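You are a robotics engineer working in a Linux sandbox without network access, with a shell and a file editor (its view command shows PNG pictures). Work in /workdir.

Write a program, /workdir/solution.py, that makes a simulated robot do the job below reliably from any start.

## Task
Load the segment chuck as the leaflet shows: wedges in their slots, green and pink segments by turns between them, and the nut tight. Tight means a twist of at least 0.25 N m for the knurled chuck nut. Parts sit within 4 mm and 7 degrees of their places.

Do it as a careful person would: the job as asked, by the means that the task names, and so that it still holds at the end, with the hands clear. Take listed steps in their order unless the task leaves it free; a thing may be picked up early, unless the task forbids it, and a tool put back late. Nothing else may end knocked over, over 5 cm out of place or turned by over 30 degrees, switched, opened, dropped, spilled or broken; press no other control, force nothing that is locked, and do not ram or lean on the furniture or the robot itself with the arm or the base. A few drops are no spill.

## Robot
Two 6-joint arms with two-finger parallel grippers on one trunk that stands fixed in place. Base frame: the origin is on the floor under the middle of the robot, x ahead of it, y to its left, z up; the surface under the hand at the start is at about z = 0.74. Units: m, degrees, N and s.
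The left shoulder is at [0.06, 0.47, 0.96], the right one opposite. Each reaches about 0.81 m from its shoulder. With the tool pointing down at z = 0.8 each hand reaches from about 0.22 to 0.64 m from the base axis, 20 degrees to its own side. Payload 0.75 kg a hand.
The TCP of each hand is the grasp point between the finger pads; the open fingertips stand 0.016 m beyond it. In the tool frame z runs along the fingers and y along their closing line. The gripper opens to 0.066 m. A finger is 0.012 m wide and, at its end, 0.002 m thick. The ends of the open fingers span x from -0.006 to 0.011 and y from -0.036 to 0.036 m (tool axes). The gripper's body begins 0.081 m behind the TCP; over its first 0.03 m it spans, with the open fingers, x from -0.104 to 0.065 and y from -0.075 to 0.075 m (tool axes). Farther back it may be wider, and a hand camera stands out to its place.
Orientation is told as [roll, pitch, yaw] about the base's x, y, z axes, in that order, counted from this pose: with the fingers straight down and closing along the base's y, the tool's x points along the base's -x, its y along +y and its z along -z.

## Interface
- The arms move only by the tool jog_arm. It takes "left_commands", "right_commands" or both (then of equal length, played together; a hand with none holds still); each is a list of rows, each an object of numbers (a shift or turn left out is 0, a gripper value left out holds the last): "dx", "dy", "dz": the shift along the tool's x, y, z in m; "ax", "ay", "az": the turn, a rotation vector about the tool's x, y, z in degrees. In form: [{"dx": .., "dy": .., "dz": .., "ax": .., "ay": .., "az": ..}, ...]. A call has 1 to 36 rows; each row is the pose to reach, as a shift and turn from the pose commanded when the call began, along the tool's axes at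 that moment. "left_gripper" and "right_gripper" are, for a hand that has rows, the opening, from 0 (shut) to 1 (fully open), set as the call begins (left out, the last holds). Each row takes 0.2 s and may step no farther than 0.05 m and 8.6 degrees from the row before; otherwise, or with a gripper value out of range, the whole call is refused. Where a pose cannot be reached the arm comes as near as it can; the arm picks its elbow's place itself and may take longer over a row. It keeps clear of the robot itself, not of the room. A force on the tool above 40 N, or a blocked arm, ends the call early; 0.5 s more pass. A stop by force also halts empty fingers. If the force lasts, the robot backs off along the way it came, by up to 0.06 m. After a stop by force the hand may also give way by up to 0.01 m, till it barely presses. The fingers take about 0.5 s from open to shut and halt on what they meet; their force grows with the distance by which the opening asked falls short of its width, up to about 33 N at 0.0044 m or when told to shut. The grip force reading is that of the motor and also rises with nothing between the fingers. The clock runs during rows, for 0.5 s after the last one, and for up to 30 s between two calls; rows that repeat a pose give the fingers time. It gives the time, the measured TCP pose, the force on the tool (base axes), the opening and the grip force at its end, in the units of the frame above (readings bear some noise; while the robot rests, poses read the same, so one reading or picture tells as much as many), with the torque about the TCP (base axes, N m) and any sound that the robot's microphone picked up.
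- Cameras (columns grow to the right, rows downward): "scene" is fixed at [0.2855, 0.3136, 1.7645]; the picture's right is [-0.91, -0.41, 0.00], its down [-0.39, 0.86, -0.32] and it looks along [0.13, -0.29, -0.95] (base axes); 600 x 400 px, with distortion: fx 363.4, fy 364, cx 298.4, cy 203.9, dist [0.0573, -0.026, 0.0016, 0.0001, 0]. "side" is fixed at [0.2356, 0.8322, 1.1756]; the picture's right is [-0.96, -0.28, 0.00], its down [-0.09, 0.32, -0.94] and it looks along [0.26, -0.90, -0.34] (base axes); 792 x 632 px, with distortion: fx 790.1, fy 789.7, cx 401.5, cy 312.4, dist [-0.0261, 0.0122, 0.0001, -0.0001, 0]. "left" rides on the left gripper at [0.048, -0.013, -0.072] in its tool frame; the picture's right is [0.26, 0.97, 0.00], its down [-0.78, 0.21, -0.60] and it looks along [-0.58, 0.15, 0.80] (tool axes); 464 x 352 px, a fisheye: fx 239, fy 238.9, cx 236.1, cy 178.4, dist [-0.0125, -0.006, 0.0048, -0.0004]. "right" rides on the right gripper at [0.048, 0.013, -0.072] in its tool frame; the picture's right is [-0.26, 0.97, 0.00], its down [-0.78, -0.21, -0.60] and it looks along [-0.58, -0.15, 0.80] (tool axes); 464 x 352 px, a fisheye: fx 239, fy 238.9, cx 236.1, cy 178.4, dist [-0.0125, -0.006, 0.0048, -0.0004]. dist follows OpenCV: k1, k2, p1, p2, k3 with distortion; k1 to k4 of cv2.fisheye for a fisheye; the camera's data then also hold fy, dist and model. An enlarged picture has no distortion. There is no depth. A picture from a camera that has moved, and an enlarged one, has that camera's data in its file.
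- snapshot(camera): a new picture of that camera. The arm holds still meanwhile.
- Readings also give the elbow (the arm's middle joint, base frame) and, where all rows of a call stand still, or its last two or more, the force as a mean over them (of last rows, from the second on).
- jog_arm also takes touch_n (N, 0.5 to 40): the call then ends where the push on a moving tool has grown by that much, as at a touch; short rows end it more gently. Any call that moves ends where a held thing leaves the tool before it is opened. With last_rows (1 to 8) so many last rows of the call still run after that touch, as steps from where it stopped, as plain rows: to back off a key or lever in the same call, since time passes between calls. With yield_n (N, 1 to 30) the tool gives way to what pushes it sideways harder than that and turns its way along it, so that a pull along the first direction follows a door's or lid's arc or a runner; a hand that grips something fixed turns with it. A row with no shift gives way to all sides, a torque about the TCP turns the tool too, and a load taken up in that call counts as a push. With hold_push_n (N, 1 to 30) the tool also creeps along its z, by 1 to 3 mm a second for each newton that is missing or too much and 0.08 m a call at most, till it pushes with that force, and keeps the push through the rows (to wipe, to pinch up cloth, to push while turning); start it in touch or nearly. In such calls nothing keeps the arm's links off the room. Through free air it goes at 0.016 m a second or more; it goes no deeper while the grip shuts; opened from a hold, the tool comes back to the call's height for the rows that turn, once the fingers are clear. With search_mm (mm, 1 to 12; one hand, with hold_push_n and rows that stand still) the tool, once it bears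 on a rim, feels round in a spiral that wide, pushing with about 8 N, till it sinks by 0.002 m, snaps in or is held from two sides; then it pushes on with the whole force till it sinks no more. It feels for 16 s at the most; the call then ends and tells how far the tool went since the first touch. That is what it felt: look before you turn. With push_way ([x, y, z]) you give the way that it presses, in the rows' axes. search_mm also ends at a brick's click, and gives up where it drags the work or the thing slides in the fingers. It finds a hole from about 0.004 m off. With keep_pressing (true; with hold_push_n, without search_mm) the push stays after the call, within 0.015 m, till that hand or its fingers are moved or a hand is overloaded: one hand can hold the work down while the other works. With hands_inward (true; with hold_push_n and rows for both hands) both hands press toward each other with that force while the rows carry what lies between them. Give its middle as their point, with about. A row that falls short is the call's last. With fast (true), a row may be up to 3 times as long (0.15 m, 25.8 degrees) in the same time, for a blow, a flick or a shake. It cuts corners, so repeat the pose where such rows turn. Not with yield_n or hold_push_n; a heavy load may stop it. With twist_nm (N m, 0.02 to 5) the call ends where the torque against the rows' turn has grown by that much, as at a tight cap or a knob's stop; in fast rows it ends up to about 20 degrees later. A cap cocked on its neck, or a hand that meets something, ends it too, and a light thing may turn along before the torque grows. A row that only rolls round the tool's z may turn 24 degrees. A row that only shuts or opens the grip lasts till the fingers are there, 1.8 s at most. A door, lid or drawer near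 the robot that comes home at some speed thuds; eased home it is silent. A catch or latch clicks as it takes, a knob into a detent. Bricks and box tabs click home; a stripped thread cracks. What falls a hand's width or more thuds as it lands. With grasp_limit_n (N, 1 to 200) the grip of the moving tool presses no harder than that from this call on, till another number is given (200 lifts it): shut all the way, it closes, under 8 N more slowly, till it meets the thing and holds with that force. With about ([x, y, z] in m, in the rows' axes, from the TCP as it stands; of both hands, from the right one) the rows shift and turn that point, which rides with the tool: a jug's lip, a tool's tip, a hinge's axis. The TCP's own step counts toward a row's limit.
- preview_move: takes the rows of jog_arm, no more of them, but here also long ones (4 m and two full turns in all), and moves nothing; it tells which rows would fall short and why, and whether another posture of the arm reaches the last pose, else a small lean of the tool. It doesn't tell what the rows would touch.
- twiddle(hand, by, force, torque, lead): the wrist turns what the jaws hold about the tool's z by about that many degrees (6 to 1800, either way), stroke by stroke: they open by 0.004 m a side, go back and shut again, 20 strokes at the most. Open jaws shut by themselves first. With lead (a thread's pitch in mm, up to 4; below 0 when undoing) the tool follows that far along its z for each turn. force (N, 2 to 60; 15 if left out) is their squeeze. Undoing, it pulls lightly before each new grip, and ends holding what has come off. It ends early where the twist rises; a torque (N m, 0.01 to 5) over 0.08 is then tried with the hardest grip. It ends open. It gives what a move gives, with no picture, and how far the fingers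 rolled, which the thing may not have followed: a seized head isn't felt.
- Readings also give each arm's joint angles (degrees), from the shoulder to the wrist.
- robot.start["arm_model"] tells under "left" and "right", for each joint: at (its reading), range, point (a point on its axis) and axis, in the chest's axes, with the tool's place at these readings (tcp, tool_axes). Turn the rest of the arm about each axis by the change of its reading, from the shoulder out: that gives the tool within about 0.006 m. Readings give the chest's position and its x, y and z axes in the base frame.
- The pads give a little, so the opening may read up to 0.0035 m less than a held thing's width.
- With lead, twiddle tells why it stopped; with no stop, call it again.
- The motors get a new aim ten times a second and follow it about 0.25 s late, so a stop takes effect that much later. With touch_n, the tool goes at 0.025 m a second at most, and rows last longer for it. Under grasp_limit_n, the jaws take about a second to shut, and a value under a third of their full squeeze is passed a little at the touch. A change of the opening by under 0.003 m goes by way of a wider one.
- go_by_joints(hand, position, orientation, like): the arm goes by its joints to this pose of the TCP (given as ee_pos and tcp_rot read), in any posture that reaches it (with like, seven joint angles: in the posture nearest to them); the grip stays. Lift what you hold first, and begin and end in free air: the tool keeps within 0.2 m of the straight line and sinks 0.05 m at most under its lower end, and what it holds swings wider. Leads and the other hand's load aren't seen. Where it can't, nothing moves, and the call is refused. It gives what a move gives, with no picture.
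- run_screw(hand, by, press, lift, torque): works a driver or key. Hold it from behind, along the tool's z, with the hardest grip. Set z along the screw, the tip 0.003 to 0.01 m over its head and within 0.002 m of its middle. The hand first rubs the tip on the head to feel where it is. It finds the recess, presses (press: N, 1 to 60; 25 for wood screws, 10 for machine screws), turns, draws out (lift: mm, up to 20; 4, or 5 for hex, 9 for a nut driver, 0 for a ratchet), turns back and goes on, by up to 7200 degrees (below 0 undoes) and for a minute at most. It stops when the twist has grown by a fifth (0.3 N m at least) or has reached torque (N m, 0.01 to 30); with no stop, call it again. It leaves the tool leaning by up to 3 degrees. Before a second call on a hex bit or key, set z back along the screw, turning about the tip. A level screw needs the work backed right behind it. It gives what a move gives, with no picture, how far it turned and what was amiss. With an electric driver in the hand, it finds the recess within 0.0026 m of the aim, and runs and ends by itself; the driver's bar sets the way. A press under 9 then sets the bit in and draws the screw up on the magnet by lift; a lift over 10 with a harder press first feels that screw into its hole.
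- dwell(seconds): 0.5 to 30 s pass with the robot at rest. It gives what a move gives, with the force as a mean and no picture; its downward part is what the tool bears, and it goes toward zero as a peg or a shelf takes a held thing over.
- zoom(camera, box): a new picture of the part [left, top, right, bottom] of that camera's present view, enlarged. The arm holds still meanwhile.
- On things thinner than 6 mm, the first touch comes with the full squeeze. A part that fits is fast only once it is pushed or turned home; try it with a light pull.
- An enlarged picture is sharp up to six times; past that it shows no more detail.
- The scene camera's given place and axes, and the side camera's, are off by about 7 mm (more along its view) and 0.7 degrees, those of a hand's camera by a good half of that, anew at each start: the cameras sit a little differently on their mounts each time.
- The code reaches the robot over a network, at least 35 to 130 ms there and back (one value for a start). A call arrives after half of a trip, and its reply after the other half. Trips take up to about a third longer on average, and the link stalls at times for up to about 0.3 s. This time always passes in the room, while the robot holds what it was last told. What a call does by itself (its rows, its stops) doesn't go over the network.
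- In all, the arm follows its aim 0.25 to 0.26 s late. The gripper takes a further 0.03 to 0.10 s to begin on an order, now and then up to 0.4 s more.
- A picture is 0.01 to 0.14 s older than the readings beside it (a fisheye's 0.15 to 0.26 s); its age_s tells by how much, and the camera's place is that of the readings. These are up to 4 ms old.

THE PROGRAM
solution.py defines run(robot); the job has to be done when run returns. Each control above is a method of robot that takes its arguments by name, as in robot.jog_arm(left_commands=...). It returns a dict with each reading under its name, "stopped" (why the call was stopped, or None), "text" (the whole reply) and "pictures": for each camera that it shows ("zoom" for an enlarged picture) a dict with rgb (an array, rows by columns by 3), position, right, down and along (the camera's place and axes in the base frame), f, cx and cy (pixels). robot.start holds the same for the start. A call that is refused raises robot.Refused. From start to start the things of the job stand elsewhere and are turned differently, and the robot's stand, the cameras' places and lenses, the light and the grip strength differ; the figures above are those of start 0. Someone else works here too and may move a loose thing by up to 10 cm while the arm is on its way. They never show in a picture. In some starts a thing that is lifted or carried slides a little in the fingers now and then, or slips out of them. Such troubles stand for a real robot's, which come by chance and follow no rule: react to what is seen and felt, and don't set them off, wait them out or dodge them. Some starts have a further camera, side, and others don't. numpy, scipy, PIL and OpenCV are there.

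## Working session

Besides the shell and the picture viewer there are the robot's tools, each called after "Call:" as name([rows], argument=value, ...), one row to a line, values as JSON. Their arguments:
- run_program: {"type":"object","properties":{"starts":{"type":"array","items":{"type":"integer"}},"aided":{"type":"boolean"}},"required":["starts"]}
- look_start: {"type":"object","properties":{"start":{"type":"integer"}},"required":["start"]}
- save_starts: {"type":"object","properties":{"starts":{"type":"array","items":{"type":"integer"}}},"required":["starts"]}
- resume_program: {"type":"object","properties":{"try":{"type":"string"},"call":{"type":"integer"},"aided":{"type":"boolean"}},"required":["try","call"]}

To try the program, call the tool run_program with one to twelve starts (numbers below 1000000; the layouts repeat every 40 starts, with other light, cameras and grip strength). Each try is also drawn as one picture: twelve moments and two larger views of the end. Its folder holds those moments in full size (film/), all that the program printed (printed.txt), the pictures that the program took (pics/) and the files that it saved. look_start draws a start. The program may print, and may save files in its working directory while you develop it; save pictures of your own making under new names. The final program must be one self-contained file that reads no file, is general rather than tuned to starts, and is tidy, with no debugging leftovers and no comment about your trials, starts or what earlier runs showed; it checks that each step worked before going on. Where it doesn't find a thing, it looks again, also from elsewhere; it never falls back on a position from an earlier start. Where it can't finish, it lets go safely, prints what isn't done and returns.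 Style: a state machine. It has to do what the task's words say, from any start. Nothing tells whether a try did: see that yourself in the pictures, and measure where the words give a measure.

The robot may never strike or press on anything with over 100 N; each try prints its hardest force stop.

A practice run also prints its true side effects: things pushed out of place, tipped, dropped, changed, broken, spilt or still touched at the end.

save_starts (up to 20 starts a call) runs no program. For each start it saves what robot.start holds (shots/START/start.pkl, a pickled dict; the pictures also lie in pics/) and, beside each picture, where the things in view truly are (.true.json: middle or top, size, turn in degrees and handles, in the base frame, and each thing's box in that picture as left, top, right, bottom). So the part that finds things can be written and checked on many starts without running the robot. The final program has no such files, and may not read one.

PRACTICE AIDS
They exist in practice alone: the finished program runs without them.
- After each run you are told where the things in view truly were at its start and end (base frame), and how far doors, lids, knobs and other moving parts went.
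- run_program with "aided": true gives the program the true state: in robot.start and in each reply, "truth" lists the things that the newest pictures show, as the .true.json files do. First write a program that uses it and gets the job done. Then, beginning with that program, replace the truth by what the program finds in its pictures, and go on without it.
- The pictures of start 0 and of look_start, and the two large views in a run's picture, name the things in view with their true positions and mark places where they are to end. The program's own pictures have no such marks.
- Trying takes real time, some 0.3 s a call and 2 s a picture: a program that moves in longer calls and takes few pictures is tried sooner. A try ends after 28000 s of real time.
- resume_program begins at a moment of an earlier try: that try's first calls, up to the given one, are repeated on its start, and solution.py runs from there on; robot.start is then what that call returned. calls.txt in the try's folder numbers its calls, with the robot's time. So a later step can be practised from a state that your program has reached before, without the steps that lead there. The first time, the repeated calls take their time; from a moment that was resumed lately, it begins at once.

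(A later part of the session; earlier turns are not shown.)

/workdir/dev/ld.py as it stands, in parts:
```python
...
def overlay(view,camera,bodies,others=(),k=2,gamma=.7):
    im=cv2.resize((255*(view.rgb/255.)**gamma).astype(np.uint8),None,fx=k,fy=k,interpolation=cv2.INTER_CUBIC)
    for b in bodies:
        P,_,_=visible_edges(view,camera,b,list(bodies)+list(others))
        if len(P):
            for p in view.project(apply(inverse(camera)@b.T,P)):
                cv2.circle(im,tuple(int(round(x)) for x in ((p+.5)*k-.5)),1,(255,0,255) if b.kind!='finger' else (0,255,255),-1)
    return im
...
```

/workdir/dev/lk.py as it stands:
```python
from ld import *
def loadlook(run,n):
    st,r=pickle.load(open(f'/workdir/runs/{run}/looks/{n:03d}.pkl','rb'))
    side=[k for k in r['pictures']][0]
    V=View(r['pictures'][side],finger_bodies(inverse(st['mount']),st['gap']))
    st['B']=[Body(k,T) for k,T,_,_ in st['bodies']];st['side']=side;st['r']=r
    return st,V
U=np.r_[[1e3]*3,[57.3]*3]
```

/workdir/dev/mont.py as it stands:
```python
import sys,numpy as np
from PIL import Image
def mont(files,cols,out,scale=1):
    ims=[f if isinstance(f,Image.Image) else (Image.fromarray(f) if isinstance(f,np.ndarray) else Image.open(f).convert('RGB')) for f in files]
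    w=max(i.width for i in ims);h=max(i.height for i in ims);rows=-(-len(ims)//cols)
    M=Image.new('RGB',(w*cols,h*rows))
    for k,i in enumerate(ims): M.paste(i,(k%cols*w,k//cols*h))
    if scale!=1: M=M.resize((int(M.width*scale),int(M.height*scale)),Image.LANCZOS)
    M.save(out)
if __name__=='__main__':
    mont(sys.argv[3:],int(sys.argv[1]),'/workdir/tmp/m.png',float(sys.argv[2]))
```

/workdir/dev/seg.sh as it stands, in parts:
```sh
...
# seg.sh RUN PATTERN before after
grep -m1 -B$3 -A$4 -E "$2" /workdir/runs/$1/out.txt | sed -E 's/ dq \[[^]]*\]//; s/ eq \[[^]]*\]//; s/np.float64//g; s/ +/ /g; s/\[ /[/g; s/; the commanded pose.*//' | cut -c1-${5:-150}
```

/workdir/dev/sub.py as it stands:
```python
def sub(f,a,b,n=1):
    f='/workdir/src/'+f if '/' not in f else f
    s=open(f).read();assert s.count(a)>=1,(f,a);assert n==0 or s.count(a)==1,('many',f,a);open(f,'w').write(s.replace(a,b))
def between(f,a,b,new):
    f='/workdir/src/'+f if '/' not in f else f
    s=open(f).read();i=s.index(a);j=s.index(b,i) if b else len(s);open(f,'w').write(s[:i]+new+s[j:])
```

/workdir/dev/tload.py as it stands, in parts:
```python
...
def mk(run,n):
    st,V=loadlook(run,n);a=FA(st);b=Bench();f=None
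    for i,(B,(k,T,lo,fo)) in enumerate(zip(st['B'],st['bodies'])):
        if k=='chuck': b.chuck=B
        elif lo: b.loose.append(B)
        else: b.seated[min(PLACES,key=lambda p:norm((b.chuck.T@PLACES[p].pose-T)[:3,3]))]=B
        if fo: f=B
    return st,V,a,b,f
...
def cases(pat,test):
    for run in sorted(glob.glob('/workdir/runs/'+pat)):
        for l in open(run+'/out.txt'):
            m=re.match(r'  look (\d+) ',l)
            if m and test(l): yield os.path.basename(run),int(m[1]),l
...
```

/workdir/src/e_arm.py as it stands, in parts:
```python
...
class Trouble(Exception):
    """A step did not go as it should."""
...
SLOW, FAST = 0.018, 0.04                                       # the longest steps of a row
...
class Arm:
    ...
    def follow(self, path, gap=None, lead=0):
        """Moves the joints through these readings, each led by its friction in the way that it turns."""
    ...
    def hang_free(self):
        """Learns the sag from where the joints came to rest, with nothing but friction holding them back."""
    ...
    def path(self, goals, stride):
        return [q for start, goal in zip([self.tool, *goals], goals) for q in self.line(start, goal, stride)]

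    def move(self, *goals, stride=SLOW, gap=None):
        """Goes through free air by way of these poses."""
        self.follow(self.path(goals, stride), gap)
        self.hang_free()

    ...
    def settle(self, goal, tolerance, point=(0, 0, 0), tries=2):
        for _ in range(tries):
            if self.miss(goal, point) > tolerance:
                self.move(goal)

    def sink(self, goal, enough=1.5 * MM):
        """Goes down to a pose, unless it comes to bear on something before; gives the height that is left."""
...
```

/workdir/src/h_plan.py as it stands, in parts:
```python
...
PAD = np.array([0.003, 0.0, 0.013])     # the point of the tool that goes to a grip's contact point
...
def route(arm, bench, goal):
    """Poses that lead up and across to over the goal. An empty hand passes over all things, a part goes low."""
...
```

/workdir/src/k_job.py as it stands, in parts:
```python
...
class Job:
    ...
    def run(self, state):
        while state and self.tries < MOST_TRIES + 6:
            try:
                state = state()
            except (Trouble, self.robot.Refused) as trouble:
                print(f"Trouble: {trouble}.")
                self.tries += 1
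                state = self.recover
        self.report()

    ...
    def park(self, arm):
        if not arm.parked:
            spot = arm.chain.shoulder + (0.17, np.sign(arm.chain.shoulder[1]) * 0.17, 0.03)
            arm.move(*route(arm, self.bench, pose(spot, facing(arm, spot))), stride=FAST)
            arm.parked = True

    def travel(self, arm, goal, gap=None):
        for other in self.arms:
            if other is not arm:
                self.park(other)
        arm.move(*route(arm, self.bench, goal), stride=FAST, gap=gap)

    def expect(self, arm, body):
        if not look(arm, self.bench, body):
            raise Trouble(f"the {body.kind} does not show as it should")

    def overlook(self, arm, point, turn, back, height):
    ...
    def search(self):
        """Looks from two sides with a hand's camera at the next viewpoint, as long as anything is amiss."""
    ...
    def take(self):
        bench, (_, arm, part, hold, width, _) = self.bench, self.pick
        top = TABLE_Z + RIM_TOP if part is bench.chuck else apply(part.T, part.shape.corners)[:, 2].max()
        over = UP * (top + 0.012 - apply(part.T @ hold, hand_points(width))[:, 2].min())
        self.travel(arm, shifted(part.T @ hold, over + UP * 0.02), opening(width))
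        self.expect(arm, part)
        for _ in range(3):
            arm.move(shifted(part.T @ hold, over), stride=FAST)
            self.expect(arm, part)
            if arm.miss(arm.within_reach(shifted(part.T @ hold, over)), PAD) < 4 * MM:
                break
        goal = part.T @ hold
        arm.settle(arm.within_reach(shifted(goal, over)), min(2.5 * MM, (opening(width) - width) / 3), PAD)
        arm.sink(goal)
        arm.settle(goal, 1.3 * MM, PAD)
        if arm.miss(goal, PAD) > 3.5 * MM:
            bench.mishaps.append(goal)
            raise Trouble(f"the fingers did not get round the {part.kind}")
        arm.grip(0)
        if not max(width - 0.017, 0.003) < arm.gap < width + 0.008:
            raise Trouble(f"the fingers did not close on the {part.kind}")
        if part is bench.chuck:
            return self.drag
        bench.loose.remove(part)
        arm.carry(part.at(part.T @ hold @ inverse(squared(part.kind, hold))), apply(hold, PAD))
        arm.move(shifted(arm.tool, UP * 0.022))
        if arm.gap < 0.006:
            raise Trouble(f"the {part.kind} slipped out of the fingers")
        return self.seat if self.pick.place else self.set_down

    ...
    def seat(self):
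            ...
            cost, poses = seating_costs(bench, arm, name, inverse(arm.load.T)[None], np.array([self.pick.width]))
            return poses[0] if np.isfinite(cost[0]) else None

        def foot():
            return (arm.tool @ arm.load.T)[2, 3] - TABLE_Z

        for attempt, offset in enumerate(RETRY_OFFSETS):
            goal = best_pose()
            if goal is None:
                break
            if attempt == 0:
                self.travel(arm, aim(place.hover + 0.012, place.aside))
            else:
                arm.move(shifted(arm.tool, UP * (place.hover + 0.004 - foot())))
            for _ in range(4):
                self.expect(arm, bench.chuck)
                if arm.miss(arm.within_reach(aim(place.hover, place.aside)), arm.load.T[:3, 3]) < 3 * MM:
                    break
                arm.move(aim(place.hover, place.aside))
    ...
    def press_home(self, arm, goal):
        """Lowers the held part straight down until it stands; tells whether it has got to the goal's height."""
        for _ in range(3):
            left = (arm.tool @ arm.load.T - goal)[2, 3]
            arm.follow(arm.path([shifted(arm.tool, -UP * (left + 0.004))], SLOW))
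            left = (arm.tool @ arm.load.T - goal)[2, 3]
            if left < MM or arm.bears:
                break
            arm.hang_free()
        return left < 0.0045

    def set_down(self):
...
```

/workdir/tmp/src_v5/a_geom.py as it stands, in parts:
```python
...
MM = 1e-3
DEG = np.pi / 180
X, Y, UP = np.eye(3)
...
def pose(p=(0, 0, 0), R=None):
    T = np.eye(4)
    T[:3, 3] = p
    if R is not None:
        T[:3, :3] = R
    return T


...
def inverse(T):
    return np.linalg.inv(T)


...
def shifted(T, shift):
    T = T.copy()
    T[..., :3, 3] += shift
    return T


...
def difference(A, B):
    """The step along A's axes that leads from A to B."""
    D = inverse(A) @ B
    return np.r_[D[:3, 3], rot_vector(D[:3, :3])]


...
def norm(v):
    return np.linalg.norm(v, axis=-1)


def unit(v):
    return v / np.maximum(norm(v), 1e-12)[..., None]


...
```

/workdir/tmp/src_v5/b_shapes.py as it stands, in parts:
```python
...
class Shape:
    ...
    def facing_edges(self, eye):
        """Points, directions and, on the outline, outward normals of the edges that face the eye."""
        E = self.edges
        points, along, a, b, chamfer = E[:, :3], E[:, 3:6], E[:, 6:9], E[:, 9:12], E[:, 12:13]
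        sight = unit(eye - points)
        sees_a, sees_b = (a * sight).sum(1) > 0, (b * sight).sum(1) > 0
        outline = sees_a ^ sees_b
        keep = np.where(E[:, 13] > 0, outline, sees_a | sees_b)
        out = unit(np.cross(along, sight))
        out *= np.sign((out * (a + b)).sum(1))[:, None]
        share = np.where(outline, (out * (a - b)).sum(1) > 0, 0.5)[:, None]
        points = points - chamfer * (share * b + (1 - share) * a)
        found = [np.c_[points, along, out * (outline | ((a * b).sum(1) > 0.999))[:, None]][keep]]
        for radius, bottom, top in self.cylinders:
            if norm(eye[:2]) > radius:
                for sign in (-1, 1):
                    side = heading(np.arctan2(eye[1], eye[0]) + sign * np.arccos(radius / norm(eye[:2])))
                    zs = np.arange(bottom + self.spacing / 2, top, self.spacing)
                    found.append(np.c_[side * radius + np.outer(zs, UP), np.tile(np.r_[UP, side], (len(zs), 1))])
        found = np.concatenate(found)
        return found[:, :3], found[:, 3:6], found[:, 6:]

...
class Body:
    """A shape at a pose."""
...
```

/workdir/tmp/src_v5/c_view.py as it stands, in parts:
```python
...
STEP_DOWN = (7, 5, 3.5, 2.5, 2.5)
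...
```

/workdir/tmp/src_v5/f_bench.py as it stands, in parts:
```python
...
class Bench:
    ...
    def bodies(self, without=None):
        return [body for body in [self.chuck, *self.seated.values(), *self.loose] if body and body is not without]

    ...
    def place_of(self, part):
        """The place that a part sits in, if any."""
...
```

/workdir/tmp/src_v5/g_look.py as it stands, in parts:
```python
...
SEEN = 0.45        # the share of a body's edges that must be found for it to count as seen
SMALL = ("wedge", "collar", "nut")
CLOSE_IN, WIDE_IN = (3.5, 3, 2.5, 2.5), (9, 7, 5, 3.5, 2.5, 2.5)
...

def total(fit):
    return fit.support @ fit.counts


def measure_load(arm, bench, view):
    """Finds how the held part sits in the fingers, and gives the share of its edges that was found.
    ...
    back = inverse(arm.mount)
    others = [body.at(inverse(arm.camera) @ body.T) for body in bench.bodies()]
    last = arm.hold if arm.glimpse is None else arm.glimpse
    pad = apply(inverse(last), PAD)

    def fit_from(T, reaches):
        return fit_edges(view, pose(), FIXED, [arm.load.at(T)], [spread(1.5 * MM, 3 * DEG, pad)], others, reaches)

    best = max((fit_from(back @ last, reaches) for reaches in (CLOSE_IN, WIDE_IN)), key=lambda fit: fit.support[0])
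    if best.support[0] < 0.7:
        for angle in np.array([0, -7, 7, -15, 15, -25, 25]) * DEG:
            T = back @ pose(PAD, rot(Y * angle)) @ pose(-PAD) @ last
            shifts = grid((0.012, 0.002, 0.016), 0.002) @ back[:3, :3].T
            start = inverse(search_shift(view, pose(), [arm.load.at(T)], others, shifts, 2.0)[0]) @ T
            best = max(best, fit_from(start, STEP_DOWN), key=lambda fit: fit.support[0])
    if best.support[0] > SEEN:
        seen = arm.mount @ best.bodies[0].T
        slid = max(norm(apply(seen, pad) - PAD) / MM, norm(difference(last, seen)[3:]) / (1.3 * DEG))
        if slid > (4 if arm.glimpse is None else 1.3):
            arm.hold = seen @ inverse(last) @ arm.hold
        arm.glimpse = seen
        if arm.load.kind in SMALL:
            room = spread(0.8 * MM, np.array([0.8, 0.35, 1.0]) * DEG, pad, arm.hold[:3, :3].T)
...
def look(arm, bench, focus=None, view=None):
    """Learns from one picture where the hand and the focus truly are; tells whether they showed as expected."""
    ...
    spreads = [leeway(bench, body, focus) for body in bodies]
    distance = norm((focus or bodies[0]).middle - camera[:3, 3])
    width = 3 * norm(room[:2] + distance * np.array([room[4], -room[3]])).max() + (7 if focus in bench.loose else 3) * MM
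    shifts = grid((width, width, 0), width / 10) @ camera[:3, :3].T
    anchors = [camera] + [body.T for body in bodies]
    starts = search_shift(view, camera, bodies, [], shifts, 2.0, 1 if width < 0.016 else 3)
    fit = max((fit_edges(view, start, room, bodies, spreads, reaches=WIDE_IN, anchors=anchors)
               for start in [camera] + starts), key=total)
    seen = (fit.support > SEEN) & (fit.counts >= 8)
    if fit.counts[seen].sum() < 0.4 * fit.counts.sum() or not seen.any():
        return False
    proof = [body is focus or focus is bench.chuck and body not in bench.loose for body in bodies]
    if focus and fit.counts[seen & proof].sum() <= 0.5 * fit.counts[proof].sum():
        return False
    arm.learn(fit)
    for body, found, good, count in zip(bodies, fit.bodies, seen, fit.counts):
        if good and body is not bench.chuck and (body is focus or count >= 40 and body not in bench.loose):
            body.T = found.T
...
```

```bash
cd /workdir; python3 - <<'E'
import sys;sys.path.insert(0,'dev')
from sub import *
sub('k_job.py','''    def travel(self, arm, goal, gap=None):
        for other in self.arms:
            if other is not arm:
                self.park(other)
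        arm.move(*route(arm, self.bench, goal), stride=FAST, gap=gap)
''','''    def travel(self, arm, goal, gap=None):
        """Goes to over the goal; the fingers are set only once they are clear of everything."""
        for other in self.arms:
            if other is not arm:
                self.park(other)
        way = route(arm, self.bench, goal)
        if gap is not None and len(way) > 1:
            arm.move(way.pop(0), stride=FAST)
        arm.move(*way, stride=FAST, gap=gap)
''')
sub('k_job.py','''        arm.sink(goal)
        arm.settle(goal, 1.3 * MM, PAD)
''','''        if arm.sink(goal) < 0.007:
            arm.settle(goal, 1.3 * MM, PAD)
''')
sub('k_job.py','''                self.expect(arm, part)
                if not bench.place_of(part):
                    bench.loose.append(bench.seated.pop(name))
                return self.plan
''','''                if not (look(arm, bench, part) and bench.place_of(part)):
                    del bench.seated[name]
                    raise Trouble(f"the {part.kind} does not show in its place")
                return self.plan
''')
sub('k_job.py','''            if left < MM or arm.bears:
                break
            arm.hang_free()
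        return left < 0.0045
''','''            if arm.bears or -1.5 * MM < left < MM:
                break
            arm.hang_free()
        return left < 0.0045
''')
sub('k_job.py','''            left = (arm.tool @ arm.load.T - goal)[2, 3]
            arm.follow(arm.path([shifted(arm.tool, -UP * (left + 0.004))], SLOW))
''','''            left = (arm.tool @ arm.load.T - goal)[2, 3]
            arm.follow(arm.path([shifted(arm.tool, -UP * (max(left, 0) + 0.004))], SLOW))
''')
sub('k_job.py','''        if goal is None:
            raise Trouble(f"there is no room to set the {arm.load.kind} down")
''','''        goal = self.pick.part.T if goal is None else goal
''')
sub('k_job.py','except (Trouble, self.robot.Refused) as trouble:','except (Trouble, self.robot.Refused, ValueError, cv2.error) as trouble:')
sub('g_look.py','''    seen = (fit.support > SEEN) & (fit.counts >= 8)
''','''    needed = [SURE if body is focus and body is not bench.chuck else SEEN for body in bodies]
    seen = (fit.support > needed) & (fit.counts >= 8)
''')
sub('g_look.py','''SMALL = (''','''SURE = 0.58        # the same for a part that is the point of the look
SMALL = (''')
E
cat > dev/tfocus.py <<'E'
from tload import *
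import ld
part=int(sys.argv[1]);res=[]
for i,(run,n,l) in enumerate(cases('017*',lambda l:'load' not in l)):
    if i%2!=part or '138' in run: continue
    try: st,V,a,b,f=mk(run,n)
    except Exception as e: continue
    if f is None or f is b.chuck: continue
    fits=[];fe=ld.fit_edges
    def fe2(*x,**k): fits.append(fe(*x,**k));return fits[-1]
    ld.fit_edges=fe2;T=f.T.copy();ok=look(a,b,f,V);ld.fit_edges=fe
    if not fits: continue
    F=max(fits,key=total);j=np.argmin([norm(x.middle-f.middle) for x in F.bodies])
    res.append((round(F.support[j],2),int(F.counts[j]),f.kind,f in b.loose,ok,run[9:],n))
res.sort();print(len(res),*res[:12],sep='\n')
E
(python3 dev/tfocus.py 0 > tmp/a.txt 2>&1 &) ; python3 dev/tfocus.py 1 > tmp/b.txt 2>&1; sleep 8; cat tmp/a.txt tmp/b.txt | sed 's/np.float64//'
```

```text
299
((0.02), 120, 'wedge', True, False, '154', 45)
((0.66), 132, 'green', False, True, '156', 68)
((0.68), 128, 'collar', True, True, '146', 114)
((0.72), 148, 'green', True, True, '156', 81)
((0.73), 120, 'wedge', True, True, '149', 19)
((0.73), 120, 'wedge', True, True, '156', 19)
((0.73), 123, 'collar', True, True, '154', 163)
((0.73), 125, 'collar', True, True, '149', 6)
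((0.73), 154, 'green', True, True, '156', 62)
((0.74), 103, 'wedge', True, True, '154', 47)
((0.74), 109, 'wedge', False, True, '142', 31)
((0.74), 120, 'wedge', True, True, '142', 20)
299
((0.05), 120, 'wedge', True, False, '131', 37)
((0.11), 117, 'pink', True, False, '142', 71)
((0.59), 120, 'wedge', True, True, '142', 14)
((0.69), 157, 'green', True, True, '128', 47)
((0.7), 103, 'wedge', True, True, '159', 43)
((0.7), 107, 'wedge', False, True, '123', 55)
((0.71), 120, 'wedge', True, True, '128', 7)
((0.71), 120, 'wedge', True, True, '142', 7)
((0.71), 127, 'collar', True, True, '146', 113)
((0.73), 120, 'wedge', True, True, '123', 46)
((0.73), 120, 'wedge', True, True, '146', 51)
((0.73), 120, 'wedge', True, True, '149', 25)
```

```bash
cd /workdir; python3 - <<'E'
import sys;sys.path.insert(0,'dev')
from sub import *
sub('g_look.py','body is focus and body is not bench.chuck else SEEN','body is focus and body in bench.seated.values() else SEEN')
sub('g_look.py','# the same for a part that is the point of the look','# the same for a part whose seat is being checked')
E
(python3 dev/tload.py 0 slid > tmp/a.txt 2>&1 &) ; python3 dev/tload.py 1 slid > tmp/b.txt 2>&1; sleep 8; cat tmp/a.txt tmp/b.txt | wc -l;  cat tmp/a.txt tmp/b.txt | grep -v "^017 138" | grep -E "BAD|False" | sort | cut -c1-160
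```

```text
199
016 101 105 plate True 0.74 [ 0. -0.  0. -0.  0. -0.] err [1. 1. 3.] 3.0 tilt 0/1 0.4s BAD
016 101 112 plate False 0.73 [ 0.  0. -0.  0. -0.  0.] err [1. 1. 1.] 2.5 tilt 1/1 0.0s 
016 101 113 plate False 0.73 [-0. -0.  0. -0. -0.  0.] err [1. 1. 2.] 2.1 tilt 0/0 0.0s 
016 101 127 plate False 0.73 [-0. -0.  0.  0.  0.  0.] err [ 3. -0.  2.] 3.4 tilt 0/0 0.0s 
016 101 64 green True 0.74 [  1.  -1. -16.   0.  -1.  -0.] err [0. 1. 4.] 4.0 tilt 1/1 0.5s BAD
016 101 66 green True 0.68 [ 1. -1.  0. -1. -1.  0.] err [-1.  1.  3.] 3.5 tilt 1/1 0.5s BAD
016 101 77 green True 0.84 [-2. -3.  1. -1.  1. -0.] err [-1. -2.  4.] 4.2 tilt 2/1 0.2s BAD
016 101 79 green True 0.71 [ 1.  1. -0.  1. -0.  0.] err [-2. -1.  3.] 3.5 tilt 1/2 0.2s BAD
016 101 84 pink True 0.85 [-2.  1.  4.  0.  1.  1.] err [0. 1. 4.] 3.9 tilt 1/1 0.4s BAD
016 106 110 pink True 0.85 [ 4.  2.  1.  0. -0. -1.] err [-9.  1. -1.] 9.4 tilt 1/17 0.2s BAD
016 106 57 wedge True 0.90 [ 0. -0.  0. -0.  0. -0.] err [-1.  1. -3.] 3.4 tilt 1/3 0.2s BAD
016 116 10 collar True 0.71 [ 2. -0.  3. -2. -5.  0.] err [0. 1. 3.] 3.5 tilt 5/1 0.3s BAD
016 116 121 collar True 0.72 [ 0. -0.  0. -0. -0. -0.] err [-0.  1.  3.] 3.0 tilt 1/0 0.9s BAD
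016 116 127 nut True 0.67 [ 0. -1.  0. -0. -0.  0.] err [-0. -0.  4.] 4.3 tilt 1/1 1.1s BAD
016 116 128 nut True 0.71 [-0.  0.  0. -0. -0. -0.] err [-1. -0.  5.] 5.0 tilt 0/0 0.4s BAD
016 116 129 nut True 0.65 [ 0.  0. -0. -0. -0.  0.] err [0. 1. 4.] 4.2 tilt 0/0 0.7s BAD
016 116 67 green True 0.70 [-0. 31. 18. 24. -0.  1.] err [ 4. 14. 14.] 20.5 tilt 25/2 0.6s BAD
016 116 68 green True 0.74 [ 1. -4. -3. -2. -0. -1.] err [ 5. 15.  6.] 16.5 tilt 2/24 0.2s BAD
016 116 69 green True 0.75 [ 0. -3. -2. -1. -0. -0.] err [ 4. 13.  4.] 14.1 tilt 2/24 0.3s BAD
016 116 70 green True 0.72 [ 2. -1.  0. -1. -1. -1.] err [ 6. 12.  5.] 14.2 tilt 1/23 0.2s BAD
016 116 71 green True 0.88 [ -3. -27.  -0. -19.   2.   0.] err [-0. -0.  3.] 2.8 tilt 19/22 0.4s BAD
016 119 104 nut True 0.74 [0. 0. 0. 0. 0. 0.] err [-1.  0.  4.] 4.5 tilt 1/1 0.4s BAD
016 119 105 nut True 0.74 [-0. -0.  0.  0. -0. -0.] err [-1.  1.  5.] 4.7 tilt 1/1 0.4s BAD
016 80 122 nut True 0.74 [ 0. -1.  1.  0. -1.  0.] err [-2.  0.  3.] 3.6 tilt 1/1 0.6s BAD
016 80 123 nut True 0.73 [ 0.  0.  0.  0. -0.  0.] err [-2.  0.  3.] 3.6 tilt 1/0 0.5s BAD
016 80 124 nut True 0.72 [ 0.  0.  0.  0. -0.  0.] err [-1. -0.  3.] 3.6 tilt 0/1 0.6s BAD
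016 80 90 pink True 0.90 [ 2.  1.  0.  1. -2.  0.] err [-0.  3.  2.] 3.7 tilt 1/2 0.7s BAD
016 82 108 nut True 0.70 [ 0.  0.  1. -0.  0. -0.] err [-0. -0.  4.] 3.7 tilt 1/1 1.0s BAD
016 82 109 nut True 0.69 [-0. -0.  0. -0.  0.  0.] err [0. 0. 4.] 4.1 tilt 0/1 0.6s BAD
016 82 110 nut True 0.70 [ 0. -0.  0. -0.  0.  0.] err [0. 0. 3.] 3.3 tilt 1/1 0.4s BAD
016 83 39 wedge True 0.78 [ 1. -1. -1. -2. -0.  0.] err [-0.  1.  3.] 3.3 tilt 2/4 0.1s BAD
016 83 92 green True 0.48 [ 0. -5.  2. -0. -2.  4.] err [4. 5. 3.] 7.1 tilt 2/1 0.3s BAD
016 83 93 green True 0.47 [ 3. -6. -7. -5. -3.  1.] err [ 6.  7. -4.] 10.1 tilt 6/1 0.3s BAD
016 89 100 nut True 0.72 [-0.  0.  0.  1. -0.  0.] err [-1.  0.  5.] 5.1 tilt 1/1 0.4s BAD
016 89 98 nut True 0.71 [ 1. -0.  0.  0.  0.  0.] err [-1. -1.  3.] 3.7 tilt 2/2 0.6s BAD
016 90 88 pink True 0.90 [-3. -1.  0. -1.  2. -0.] err [-1.  0.  3.] 2.7 tilt 2/2 0.4s BAD
016 97 136 nut True 0.74 [ 0. -0. -0.  0. -0.  0.] err [-0. -0.  4.] 4.4 tilt 1/1 0.4s BAD
016 97 75 green True 0.87 [ 2.  1. -4. -1. -1.  0.] err [-1. -1.  3.] 2.7 tilt 1/2 0.4s BAD
016 97 80 green True 0.82 [-2. -3.  1. -1.  1. -0.] err [-3. -1.  2.] 3.7 tilt 2/1 0.2s BAD
016 98 124 collar True 0.72 [-0.  2. -2.  7.  3.  0.] err [-2. -0. -1.] 2.5 tilt 8/1 0.3s BAD
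016 98 125 collar True 0.77 [ 0.  0. -1.  0. -0.  0.] err [-1. -0. -3.] 3.0 tilt 0/8 0.3s BAD
016 98 126 collar True 0.80 [ 0. -0. -0.  0. -0. -0.] err [-1.  0. -3.] 3.2 tilt 0/9 0.3s BAD
016 98 130 nut True 0.74 [-1.  1. -0. -0. -0. -0.] err [-1. -0.  5.] 4.6 tilt 2/0 0.4s BAD
016 98 60 wedge True 0.82 [-0.  0.  1. -0.  0.  1.] err [-1.  3. -3.] 4.4 tilt 1/13 0.1s BAD
016 98 61 wedge True 0.84 [ 0. -0.  0. -0. -0. -0.] err [-0.  3. -2.] 4.2 tilt 1/9 0.1s BAD
017 123 107 pink True 0.84 [-1. -0.  1. -1. -0. -2.] err [-1.  1.  4.] 4.1 tilt 1/0 0.2s BAD
017 123 108 pink True 0.85 [ 1.  1. -1.  1.  0.  3.] err [0. 2. 3.] 3.1 tilt 1/1 0.2s BAD
017 123 110 pink True 0.84 [-1.  0.  1. -0. -0. -2.] err [-1.  1.  3.] 3.2 tilt 0/0 0.2s BAD
017 128 11 wedge True 0.76 [-2.  3.  2.  5.  3.  1.] err [2. 1. 3.] 4.0 tilt 5/1 0.2s BAD
017 128 12 wedge True 0.84 [ 1. -1. -1. -1. -0.  0.] err [0. 1. 3.] 2.7 tilt 1/6 0.2s BAD
017 128 54 green True 0.85 [ 1.  1. -4. -2. -0.  1.] err [-1.  1.  4.] 3.9 tilt 2/3 0.2s BAD
017 131 112 nut True 0.73 [-0.  1.  0. -0.  0.  0.] err [-1.  0.  4.] 4.4 tilt 1/0 0.3s BAD
017 131 113 nut True 0.72 [-0. -0.  0. -0. -0.  0.] err [-1.  1.  5.] 5.0 tilt 0/1 0.3s BAD
017 131 114 nut True 0.72 [-0.  0.  0. -0. -0.  0.] err [-1.  0.  4.] 4.2 tilt 1/1 0.4s BAD
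017 142 131 pink True 0.84 [-1. -2.  0. -2.  1. -0.] err [-1. -1.  3.] 2.9 tilt 1/180 0.3s BAD
017 142 147 collar True 0.71 [ 1.  1. -1.  4. -4. -0.] err [-2. -1.  0.] 2.1 tilt 5/0 1.0s BAD
017 142 154 nut True 0.74 [-0. -0. -0. -0. -0.  0.] err [-2. -1.  4.] 4.4 tilt 0/1 0.5s BAD
017 142 29 wedge True 0.73 [ 0. -1. -0. -1. -0. -0.] err [-2. -0.  3.] 3.6 tilt 1/4 0.2s BAD
017 142 30 wedge True 0.74 [-0.  0.  0.  0.  0.  0.] err [-1.  0.  3.] 3.4 tilt 1/3 0.2s BAD
017 146 123 nut True 0.73 [-0. -0.  0. -0. -1. -0.] err [-0. -0.  5.] 5.5 tilt 2/1 0.4s BAD
017 146 124 nut True 0.71 [ 0.  0. -0.  0. -0.  0.] err [0. 0. 6.] 5.9 tilt 1/1 0.4s BAD
017 149 140 nut True 0.74 [ 0. -0. -0.  0.  0.  0.] err [-1. -0.  4.] 4.3 tilt 2/1 0.4s BAD
017 149 56 wedge False 0.77 [-3. -0.  2. -0. 12.  0.] err [-1. -0.  2.] 2.5 tilt 12/11 0.0s 
017 149 70 green True 0.87 [-1.  4.  1.  1.  0.  1.] err [-1.  3.  4.] 5.5 tilt 1/1 0.2s BAD
017 149 74 green True 0.82 [-0.  3.  1.  2.  0.  0.] err [-2.  3.  2.] 4.3 tilt 2/0 0.2s BAD
017 154 114 pink True 0.80 [-3.  1.  0.  1.  2.  0.] err [ 2. -0.  3.] 3.3 tilt 2/0 0.2s BAD
017 154 118 pink True 0.72 [-2.  1. -0.  1.  1.  1.] err [3. 0. 2.] 3.8 tilt 2/3 0.2s BAD
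017 154 119 pink True 0.80 [ 5. -1.  0. -1. -4. -1.] err [ 2. -0.  3.] 3.5 tilt 3/4 0.2s BAD
017 156 123 plate True 0.77 [-0.  1. -0.  3.  0. -0.] err [-0.  1.  3.] 2.7 tilt 2/2 0.2s BAD
017 156 79 green True 0.82 [10.  0.  1.  0. -6. -0.] err [-1.  0.  4.] 3.8 tilt 7/7 0.2s BAD
017 159 133 nut True 0.74 [ 0. -0.  1.  1. -0. -0.] err [0. 0. 4.] 4.5 tilt 1/1 0.3s BAD
017 159 135 nut True 0.72 [ 0. -0. -0.  0. -0. -0.] err [-0.  0.  5.] 5.0 tilt 1/1 0.4s BAD
017 159 73 green True 0.86 [-3. -1.  0. -1.  2. -0.] err [-2. -1.  4.] 4.4 tilt 3/1 0.7s BAD
017 159 76 green True 0.90 [ 0. -2. -0. -2. -0. -0.] err [ 0. -1.  3.] 3.0 tilt 2/2 0.4s BAD
017 159 80 green True 0.77 [ 1.  2.  1.  2. -1. -0.] err [2. 1. 3.] 4.0 tilt 2/2 0.9s BAD
```

```bash
cd /workdir; cat tmp/a.txt tmp/b.txt | sort > tmp/load_old.txt; python3 - <<'E'
import sys;sys.path.insert(0,'dev')
from sub import *
sub('g_look.py','''    best = max((fit_from(back @ last, reaches) for reaches in (CLOSE_IN, WIDE_IN)), key=lambda fit: fit.support[0])
''','''    def merit(fit):
        """Between the pads a part may slide and swivel, but hardly move across them."""
        step = difference(pose(PAD), arm.mount @ fit.bodies[0].T @ inverse(last) @ pose(PAD))
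        return fit.support[0] - 0.01 * abs(step[1]) / MM - 0.006 * norm(step[3::2]) / DEG

    best = max((fit_from(back @ last, reaches) for reaches in (CLOSE_IN, WIDE_IN)), key=merit)
''')
sub('g_look.py','best = max(best, fit_from(start, STEP_DOWN), key=lambda fit: fit.support[0])','best = max(best, fit_from(start, STEP_DOWN), key=merit)')
E
(python3 dev/tload.py 0 slid > tmp/a.txt 2>&1 &) ; python3 dev/tload.py 1 slid > tmp/b.txt 2>&1; sleep 8; cat tmp/a.txt tmp/b.txt | sort > tmp/load_new.txt; python3 - <<'E'
import re
f=lambda n:{tuple(l.split()[:3]):re.sub(r' \d+\.\ds','',l.strip()) for l in open('/workdir/tmp/'+n)}
a,b=f('load_old.txt'),f('load_new.txt')
for k in a:
    if a[k]!=b.get(k):
        ea,eb=(float(re.search(r'\] ([\d.]+) tilt',x)[1]) for x in (a[k],b[k]))
        if abs(ea-eb)>0.7 or a[k].split()[4]!=b[k].split()[4]: print(a[k]);print('   ',b[k])
E
```

```text
016 83 93 green True 0.47 [ 3. -6. -7. -5. -3.  1.] err [ 6.  7. -4.] 10.1 tilt 6/1 BAD
    016 83 93 green True 0.47 [-0.  0.  0.  0.  0. -0.] err [5. 4. 3.] 7.4 tilt 1/1 BAD
017 128 11 wedge True 0.76 [-2.  3.  2.  5.  3.  1.] err [2. 1. 3.] 4.0 tilt 5/1 BAD
    017 128 11 wedge True 0.74 [-0.  0.  0.  0.  0.  0.] err [ 1. -1.  1.] 1.5 tilt 0/1
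```

```bash
cd /workdir; grep "016 116 67" tmp/load_new.txt; grep -n -B6 -A6 "look 67 " runs/016_start116/out.txt | cut -c1-200; python3 dev/mont.py 2 0.8 runs/016_start116/looks/066.jpg runs/016_start116/looks/067.jpg
```

```text
016 116 67 green True 0.70 [-0. 31. 18. 24. -0.  1.] err [ 4. 14. 14.] 20.5 tilt 25/2 0.5s BAD
289-    mv c286 5r to [587.5 306.4 114.9] err [ 1.3 -0.2  2. ] dq [ 0.4  0.5  4.2  2.5 -4.9 -1.7] eq [ 0.06  0.07 -0.55 -0.06  0.26  0.64] F [1.8, -0.6, 1.6] g 43.4
290-  look 66 c287 l  cam [-0.4  0.2 -0.4  0.1  0.2  0.1] gr0.67/169 pi0.96/43 gr0.86/116 pi0.95/62 0.2s
291-    mv c288 7r to [585.8 305.4  76.2] err [-0.5 -0.6 -1.3] dq [-0.   2.5  2.5  0.  -4.6 -2.2] eq [-0.13 -0.1   0.48  0.17 -0.47 -0.13] F [0.3, 0.7, 2.0] g 43.4
292-    mv c290 6r to [582.3 306.1  90. ] err [-3.2  0.8 -7.8] dq [ 0.  -1.6 -1.2 -0.1  2.7  0.7] eq [ 0.01  0.61  0.39 -0.18  0.02 -0.16] F [-0.7, -0.5, -5.7] g 26.0 foot 14.1
293-== seat t=471.9 c290 
294-    mv c292 37r to [440.7  -0.1 189.2] err [ 6.1 -0.4  3.7] dq [ -24.3    0.   -18.5  -28.4    4.6 -182.2] eq [ 0.11  1.62 -3.94  0.9   1.73 -0.6 ] F [-3.4, 2.9, -1.6] g 26.0 foot 113.2
295:  look 67 c293 l load 0.70 [-0.2 31.3 18.3 24.  -0.3  1.5] SLID cam [-2.   0.1  0.2  0.3  0.1 -0.1] ch0.84/286 we0.81/96 we0.74/63 we0.93/33 gr0.79/119 pi0.81/169 0.5s
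296-    mv c294 9r to [432.1  -1.3 119.1] err [0.3 2.9 0.3] dq [  6.4  -5.   30.7 -29.4 -24.7  25.9] eq [-0.02 -1.11  1.82  0.47 -1.43 -0.47] F [6.6, -5.1, -4.2] g 26.0 foot 56.7
297-  look 68 c295 l load 0.74 [ 0.7 -3.8 -2.8 -1.8 -0.4 -1.2] SLID cam [ 2.1 -0.9 -1.3 -0.4 -1.1 -0.2] ch0.75/130 we0.87/94 we0.90/37 gr0.87/117 0.3s
298-    mv c296 7r to [432.2  -1.  114.4] err [2.8 0.5 7.2] dq [-0.1  1.6 -0.6 -0.1  0.5 -0.6] eq [ 0.24 -0.79  0.25 -0.24 -0.24  0.06] F [6.6, -4.6, -1.8] g 26.0 foot 49.1
299-  look 69 c297 l load 0.75 [ 0.4 -2.6 -1.9 -1.3 -0.2 -0.4] SLID cam [ 0.9  0.4 -0.2  0.  -0.3 -0.2] ch0.74/140 we0.89/94 we0.92/37 gr0.89/117 0.3s
300-    mv c298 3r to [431.5   0.8 114.2] err [2.  1.2 4.9] dq [-0.5  0.9 -1.3  2.   1.1 -2.1] eq [ 0.4  -0.76  0.87 -1.   -0.49  0.64] F [-2.5, 4.5, 2.7] g 26.0 foot 46.9
301-    mv c299 3r to [432.1   0.4 114.1] err [2.5 0.9 4.8] dq [-0.4  0.7 -0.8  1.   0.4 -0.6] eq [ 0.35 -0.27 -0.23 -0.4   0.35  0.02] F [-2.9, 5.4, 7.7] g 26.0 foot 46.8
```

View /workdir/tmp/m.png

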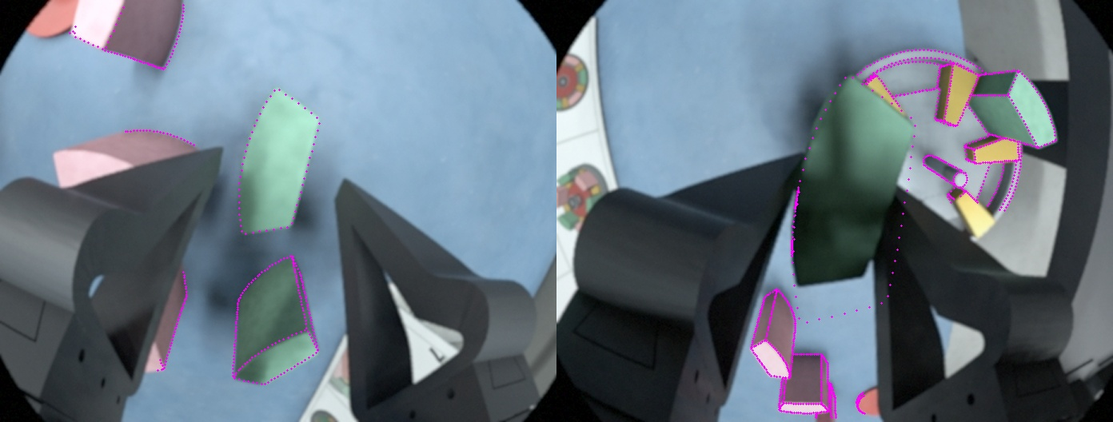

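```bash
cd /workdir; cat > dev/t1.py <<'E'
from tload import *
import ld
st,V,a,b,f=mk(sys.argv[1],int(sys.argv[2]));fits=[];fe=ld.fit_edges
def fe2(*x,**k): fits.append(fe(*x,**k));return fits[-1]
ld.fit_edges=fe2;T0=a.load.T;measure_load(a,b,V);ims=[]
for F in fits:
    T=a.mount@F.bodies[0].T;print(F.support,F.counts,(difference(pose(PAD),T@inverse(T0)@pose(PAD))*U).round(1))
    ims.append(overlay(V,pose(),F.bodies,k=1))
ims.append(overlay(V,pose(),[Body(a.load.kind,inverse(a.mount)@T0)],k=1))
cv2.imwrite('/workdir/tmp/m.png',np.vstack([np.hstack(ims[:3]),np.hstack(ims[-3:])])[...,::-1])
E
python3 dev/t1.py 016_start116 67
```

```text
[0.67] [106.] [-0.1 -0.5 -0.8  1.   0.   0.3]
[0.69] [119.] [-0.5  0.  -0.6 -0.8 -3.8  0.6]
[0.69] [119.] [-0.4  0.  -0.6 -0.7 -3.4  0.7]
[0.68] [116.] [ 0.2 -0.9 -1.   1.3 -2.4 -1.4]
[0.48] [119.] [ 5.3 -0.3 -5.4  0.2  9.2 -0.4]
[0.65] [54.] [ -2.2  -0.   -0.6  -0.8 -14.2   1.5]
[0.38] [157.] [-4.6  0.3  1.6  0.3 17.3 -0.8]
[0.7] [113.] [ -1.4   0.1 -14.    0.6 -24.   -1.4]
[0.39] [157.] [-2.9  0.8 -2.   0.2 23.7 -0. ]
```

View /workdir/tmp/m.png

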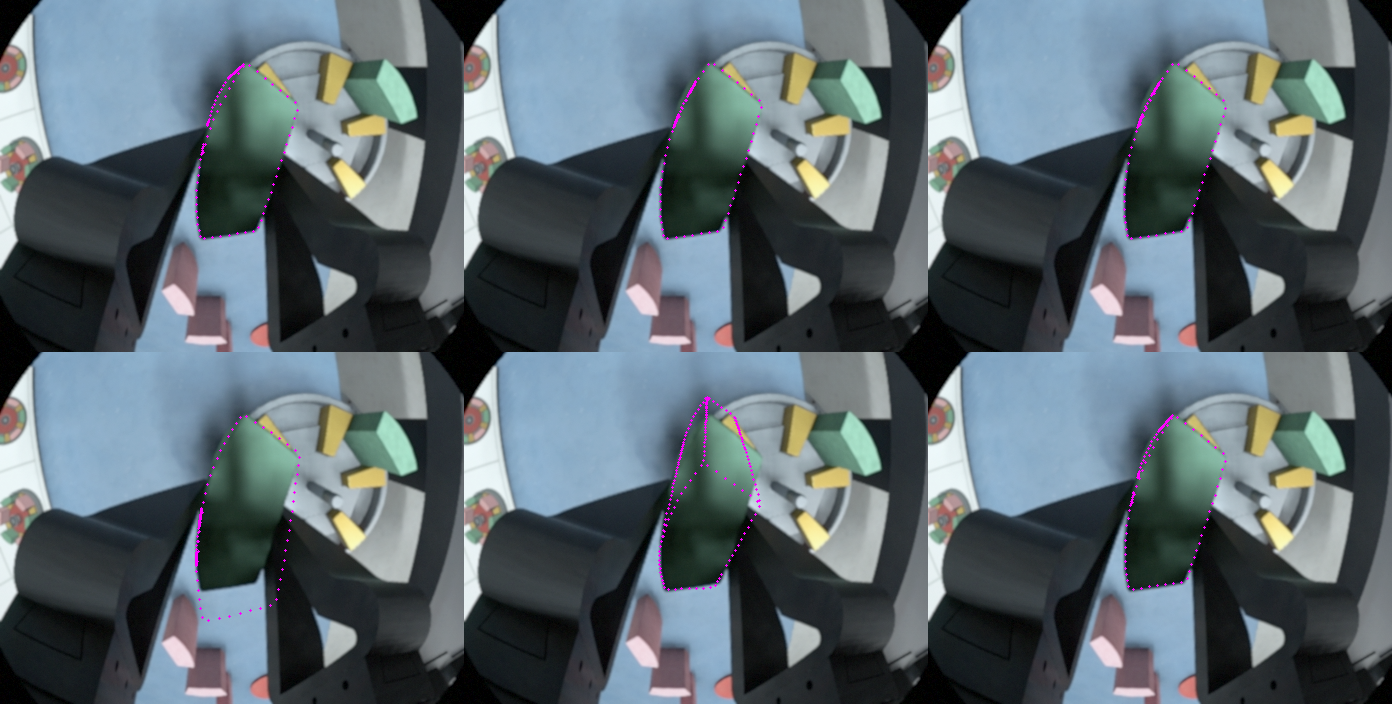

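```bash
cd /workdir; python3 - <<'E'
import sys;sys.path.insert(0,'dev')
from sub import *
sub('b_shapes.py','''        keep = np.where(E[:, 13] > 0, outline, sees_a | sees_b)
        out = unit(np.cross(along, sight))
''','''        across = np.cross(along, sight)
        thinned = norm(across) > 0.5 * (0.618 * np.arange(len(E)) % 1)   # an edge seen end-on counts for little
        keep = np.where(E[:, 13] > 0, outline, sees_a | sees_b) & thinned
        out = unit(across)
''')
sub('g_look.py','''        return fit.support[0] - 0.01 * abs(step[1]) / MM - 0.006 * norm(step[3::2]) / DEG
''','''        return fit.support[0] - norm(step * SLIDE_COSTS)
''')
sub('g_look.py','''

def total(fit)''','''SLIDE_COSTS = np.r_[np.array([0.002, 0.01, 0.002]) / MM, np.array([0.006, 0.002, 0.006]) / DEG]


def total(fit)''')
E
python3 dev/t1.py 016_start116 67 | head -12
(python3 dev/tload.py 0 slid > tmp/a.txt 2>&1 &) ; python3 dev/tload.py 1 slid > tmp/b.txt 2>&1; sleep 8; cat tmp/a.txt tmp/b.txt | sort > tmp/load_new.txt; cat > dev/cmpl.py <<'E'
import re,numpy as np
f=lambda n:{tuple(l.split()[:3]):re.sub(r' \d+\.\ds','',l.strip()) for l in open('/workdir/tmp/'+n)}
a,b=f('load_old.txt'),f('load_new.txt');E=[]
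for k in a:
    ea,eb=(float(re.search(r'\] ([\d.]+) tilt',x)[1]) for x in (a[k],b[k]));E.append((ea,eb,float(a[k].split()[5]),float(b[k].split()[5])))
    if abs(ea-eb)>1 or a[k].split()[4]!=b[k].split()[4]: print(a[k]);print('   ',b[k])
print(np.mean(E,0),np.median(E,0))
E
python3 dev/cmpl.py; head -30 dev/tsv.py
```

```text
[0.73] [76.] [ 0.  -0.5 -0.8  0.9  0.6  0.1]
[0.73] [76.] [ 0.  -0.5 -0.8  0.9  0.6  0.1]
016 101 79 green True 0.71 [ 1.  1. -0.  1. -0.  0.] err [-2. -1.  3.] 3.5 tilt 1/2 BAD
    016 101 79 green True 0.91 [ 3.  3. -1.  2. -2.  0.] err [-0. -1.  2.] 2.4 tilt 3/2
016 116 67 green True 0.70 [-0. 31. 18. 24. -0.  1.] err [ 4. 14. 14.] 20.5 tilt 25/2 BAD
    016 116 67 green True 0.73 [ 2. -0.  1. -1. -1.  0.] err [1. 1. 0.] 1.1 tilt 2/2
016 116 68 green True 0.74 [ 1. -4. -3. -2. -0. -1.] err [ 5. 15.  6.] 16.5 tilt 2/24 BAD
    016 116 68 green True 0.87 [  0. -35.  -2. -24.  -0.  -1.] err [-1.  0.  2.] 2.4 tilt 23/24
016 116 69 green True 0.75 [ 0. -3. -2. -1. -0. -0.] err [ 4. 13.  4.] 14.1 tilt 2/24 BAD
    016 116 69 green True 0.88 [ -2. -31.  -1. -22.   2.  -0.] err [-2.  0.  2.] 2.8 tilt 22/24
016 116 70 green True 0.72 [ 2. -1.  0. -1. -1. -1.] err [ 6. 12.  5.] 14.2 tilt 1/23 BAD
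    016 116 70 green True 0.81 [ -2. -30.   1. -22.   1.  -1.] err [-0. -0.  2.] 2.2 tilt 21/23
016 116 71 green True 0.88 [ -3. -27.  -0. -19.   2.   0.] err [-0. -0.  3.] 2.8 tilt 19/22 BAD
    016 116 71 green True 0.84 [ -4. -30.   1. -21.   3.   0.] err [-1. -1.  4.] 3.9 tilt 21/22 BAD
016 80 90 pink True 0.90 [ 2.  1.  0.  1. -2.  0.] err [-0.  3.  2.] 3.7 tilt 1/2 BAD
    016 80 90 pink True 0.87 [-0.  1.  0.  1.  0.  0.] err [-1.  2.  1.] 2.5 tilt 1/2
016 83 93 green True 0.47 [ 3. -6. -7. -5. -3.  1.] err [ 6.  7. -4.] 10.1 tilt 6/1 BAD
    016 83 93 green True 0.48 [ 0. -0.  0. -1. -0. -0.] err [5. 4. 3.] 7.4 tilt 0/1 BAD
016 98 59 wedge True 0.87 [-5. -1.  6. -3. 17. -3.] err [0. 1. 1.] 1.3 tilt 16/16
    016 98 59 wedge True 0.71 [-1.  1.  3. -0.  6. -3.] err [-1.  2. -1.] 2.5 tilt 4/16 BAD
017 128 11 wedge True 0.76 [-2.  3.  2.  5.  3.  1.] err [2. 1. 3.] 4.0 tilt 5/1 BAD
    017 128 11 wedge True 0.83 [ 0.  0. -0.  1.  0.  1.] err [ 1. -1.  1.] 1.5 tilt 1/1
017 138 42 wedge True 0.81 [-10.  -2. -10.  -1.   8.  -2.] err [ 5. -4. -9.] 10.8 tilt 8/2 BAD
    017 138 42 wedge True 0.80 [-13.  -2. -11.  -0.   8.  -2.] err [ 8. -5. -9.] 13.7 tilt 9/2 BAD
017 154 119 pink True 0.80 [ 5. -1.  0. -1. -4. -1.] err [ 2. -0.  3.] 3.5 tilt 3/4 BAD
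    017 154 119 pink True 0.79 [-2.  1.  0.  1.  2. -0.] err [5. 0. 3.] 6.1 tilt 2/4 BAD
017 159 80 green True 0.77 [ 1.  2.  1.  2. -1. -0.] err [2. 1. 3.] 4.0 tilt 2/2 BAD
    017 159 80 green True 0.91 [ 1. -2. -0. -2. -1. -1.] err [ 1. -1.  3.] 2.7 tilt 2/2 BAD
[3.32311558 3.01809045 0.78427136 0.79447236] [2.4  2.4  0.79 0.8 ]
from sv import *
import time
class Replay:
    def __init__(s,P): s.P=P;s.start=P[0];s.order={(i*195,j*130):P[1+i*3+j] for i in range(3) for j in range(3)}
    def zoom(s,camera,box): return s.order[tuple(box[:2])]
def scene_survey(view,bench):
    sight=Sight(view,view.told)
    bench.edge=sight.near_edge()
    bench.leaflet=sight.find_leaflet();sight.cover(bench.leaflet,10)
    bench.loose=[]
    if not sight.find_chuck(bench): print('NO CHUCK')
    return sight.doubts(bench),find_parts([sight],bench),sight
if __name__=='__main__':
  for n,f in list(enumerate(SURVEYS))[int(sys.argv[1]):int(sys.argv[2]):int(sys.argv[3]) if len(sys.argv)>3 else 1]:
    P=pickle.load(open(f,'rb'));t0=time.time();V=top_view(Replay(P));B=tbodies(P[0]);t1=time.time()
    b=Bench();ins=[x for x in B[1:] if norm(x.T[:2,3]-B[0].T[:2,3])<.1]
    if ins:
        b.chuck=Body('chuck',B[0].T.copy())
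        for x in ins:
            k=min((k for k in PLACES if k[0]=={'wedge':'slot','green':'pocket','pink':'pocket'}.get(x.kind,x.kind)),key=lambda k:norm((b.chuck.T@PLACES[k].pose-x.T)[:3,3]));b.seated[k]=x.at(x.T.copy())
        b.move_chuck(b.chuck.T@flat_pose(.05,.03,.3,0))
    d,h,S=scene_survey(V,b)
    U=[x for x in B if x.tilt<5];c=search_shift(V,V.told,U,[],grid((.03,.03,0),.002),2.)[0];cam=fit_edges(V,c,spread(.01,DEG),U,[FIXED]*len(U),reaches=WIDE_IN).camera
    errs=[]
    for x in [b.chuck]+b.loose:
        p=V.on_plane(cam,V.project(apply(inverse(V.told),x.T[:3,3])),.74)
        t=min((t for t in B if t.kind==x.kind),key=lambda t:norm(t.T[:2,3]-p[:2]))
        errs.append((norm(t.T[:2,3]-p[:2])/MM,0 if x.kind in ROUND else abs(wrap(yaw_of(x.T)-yaw_of(t.T),np.pi/3 if x.kind=='chuck' and not ins else 2*np.pi))/DEG))
    errs=np.array(errs)
    print(n,f.split('runs/')[1][4:-4],f'edge {b.edge:.3f} leaf {b.leaflet.T[:2,3]} {yaw_of(b.leaflet.T)/DEG:.0f} ch {errs[0].round(1)} max {errs.max(0).round(1)}',dict(b.missing()),d,len(h),f'{t1-t0:.1f} {time.time()-t1:.1f}s',flush=True)
```

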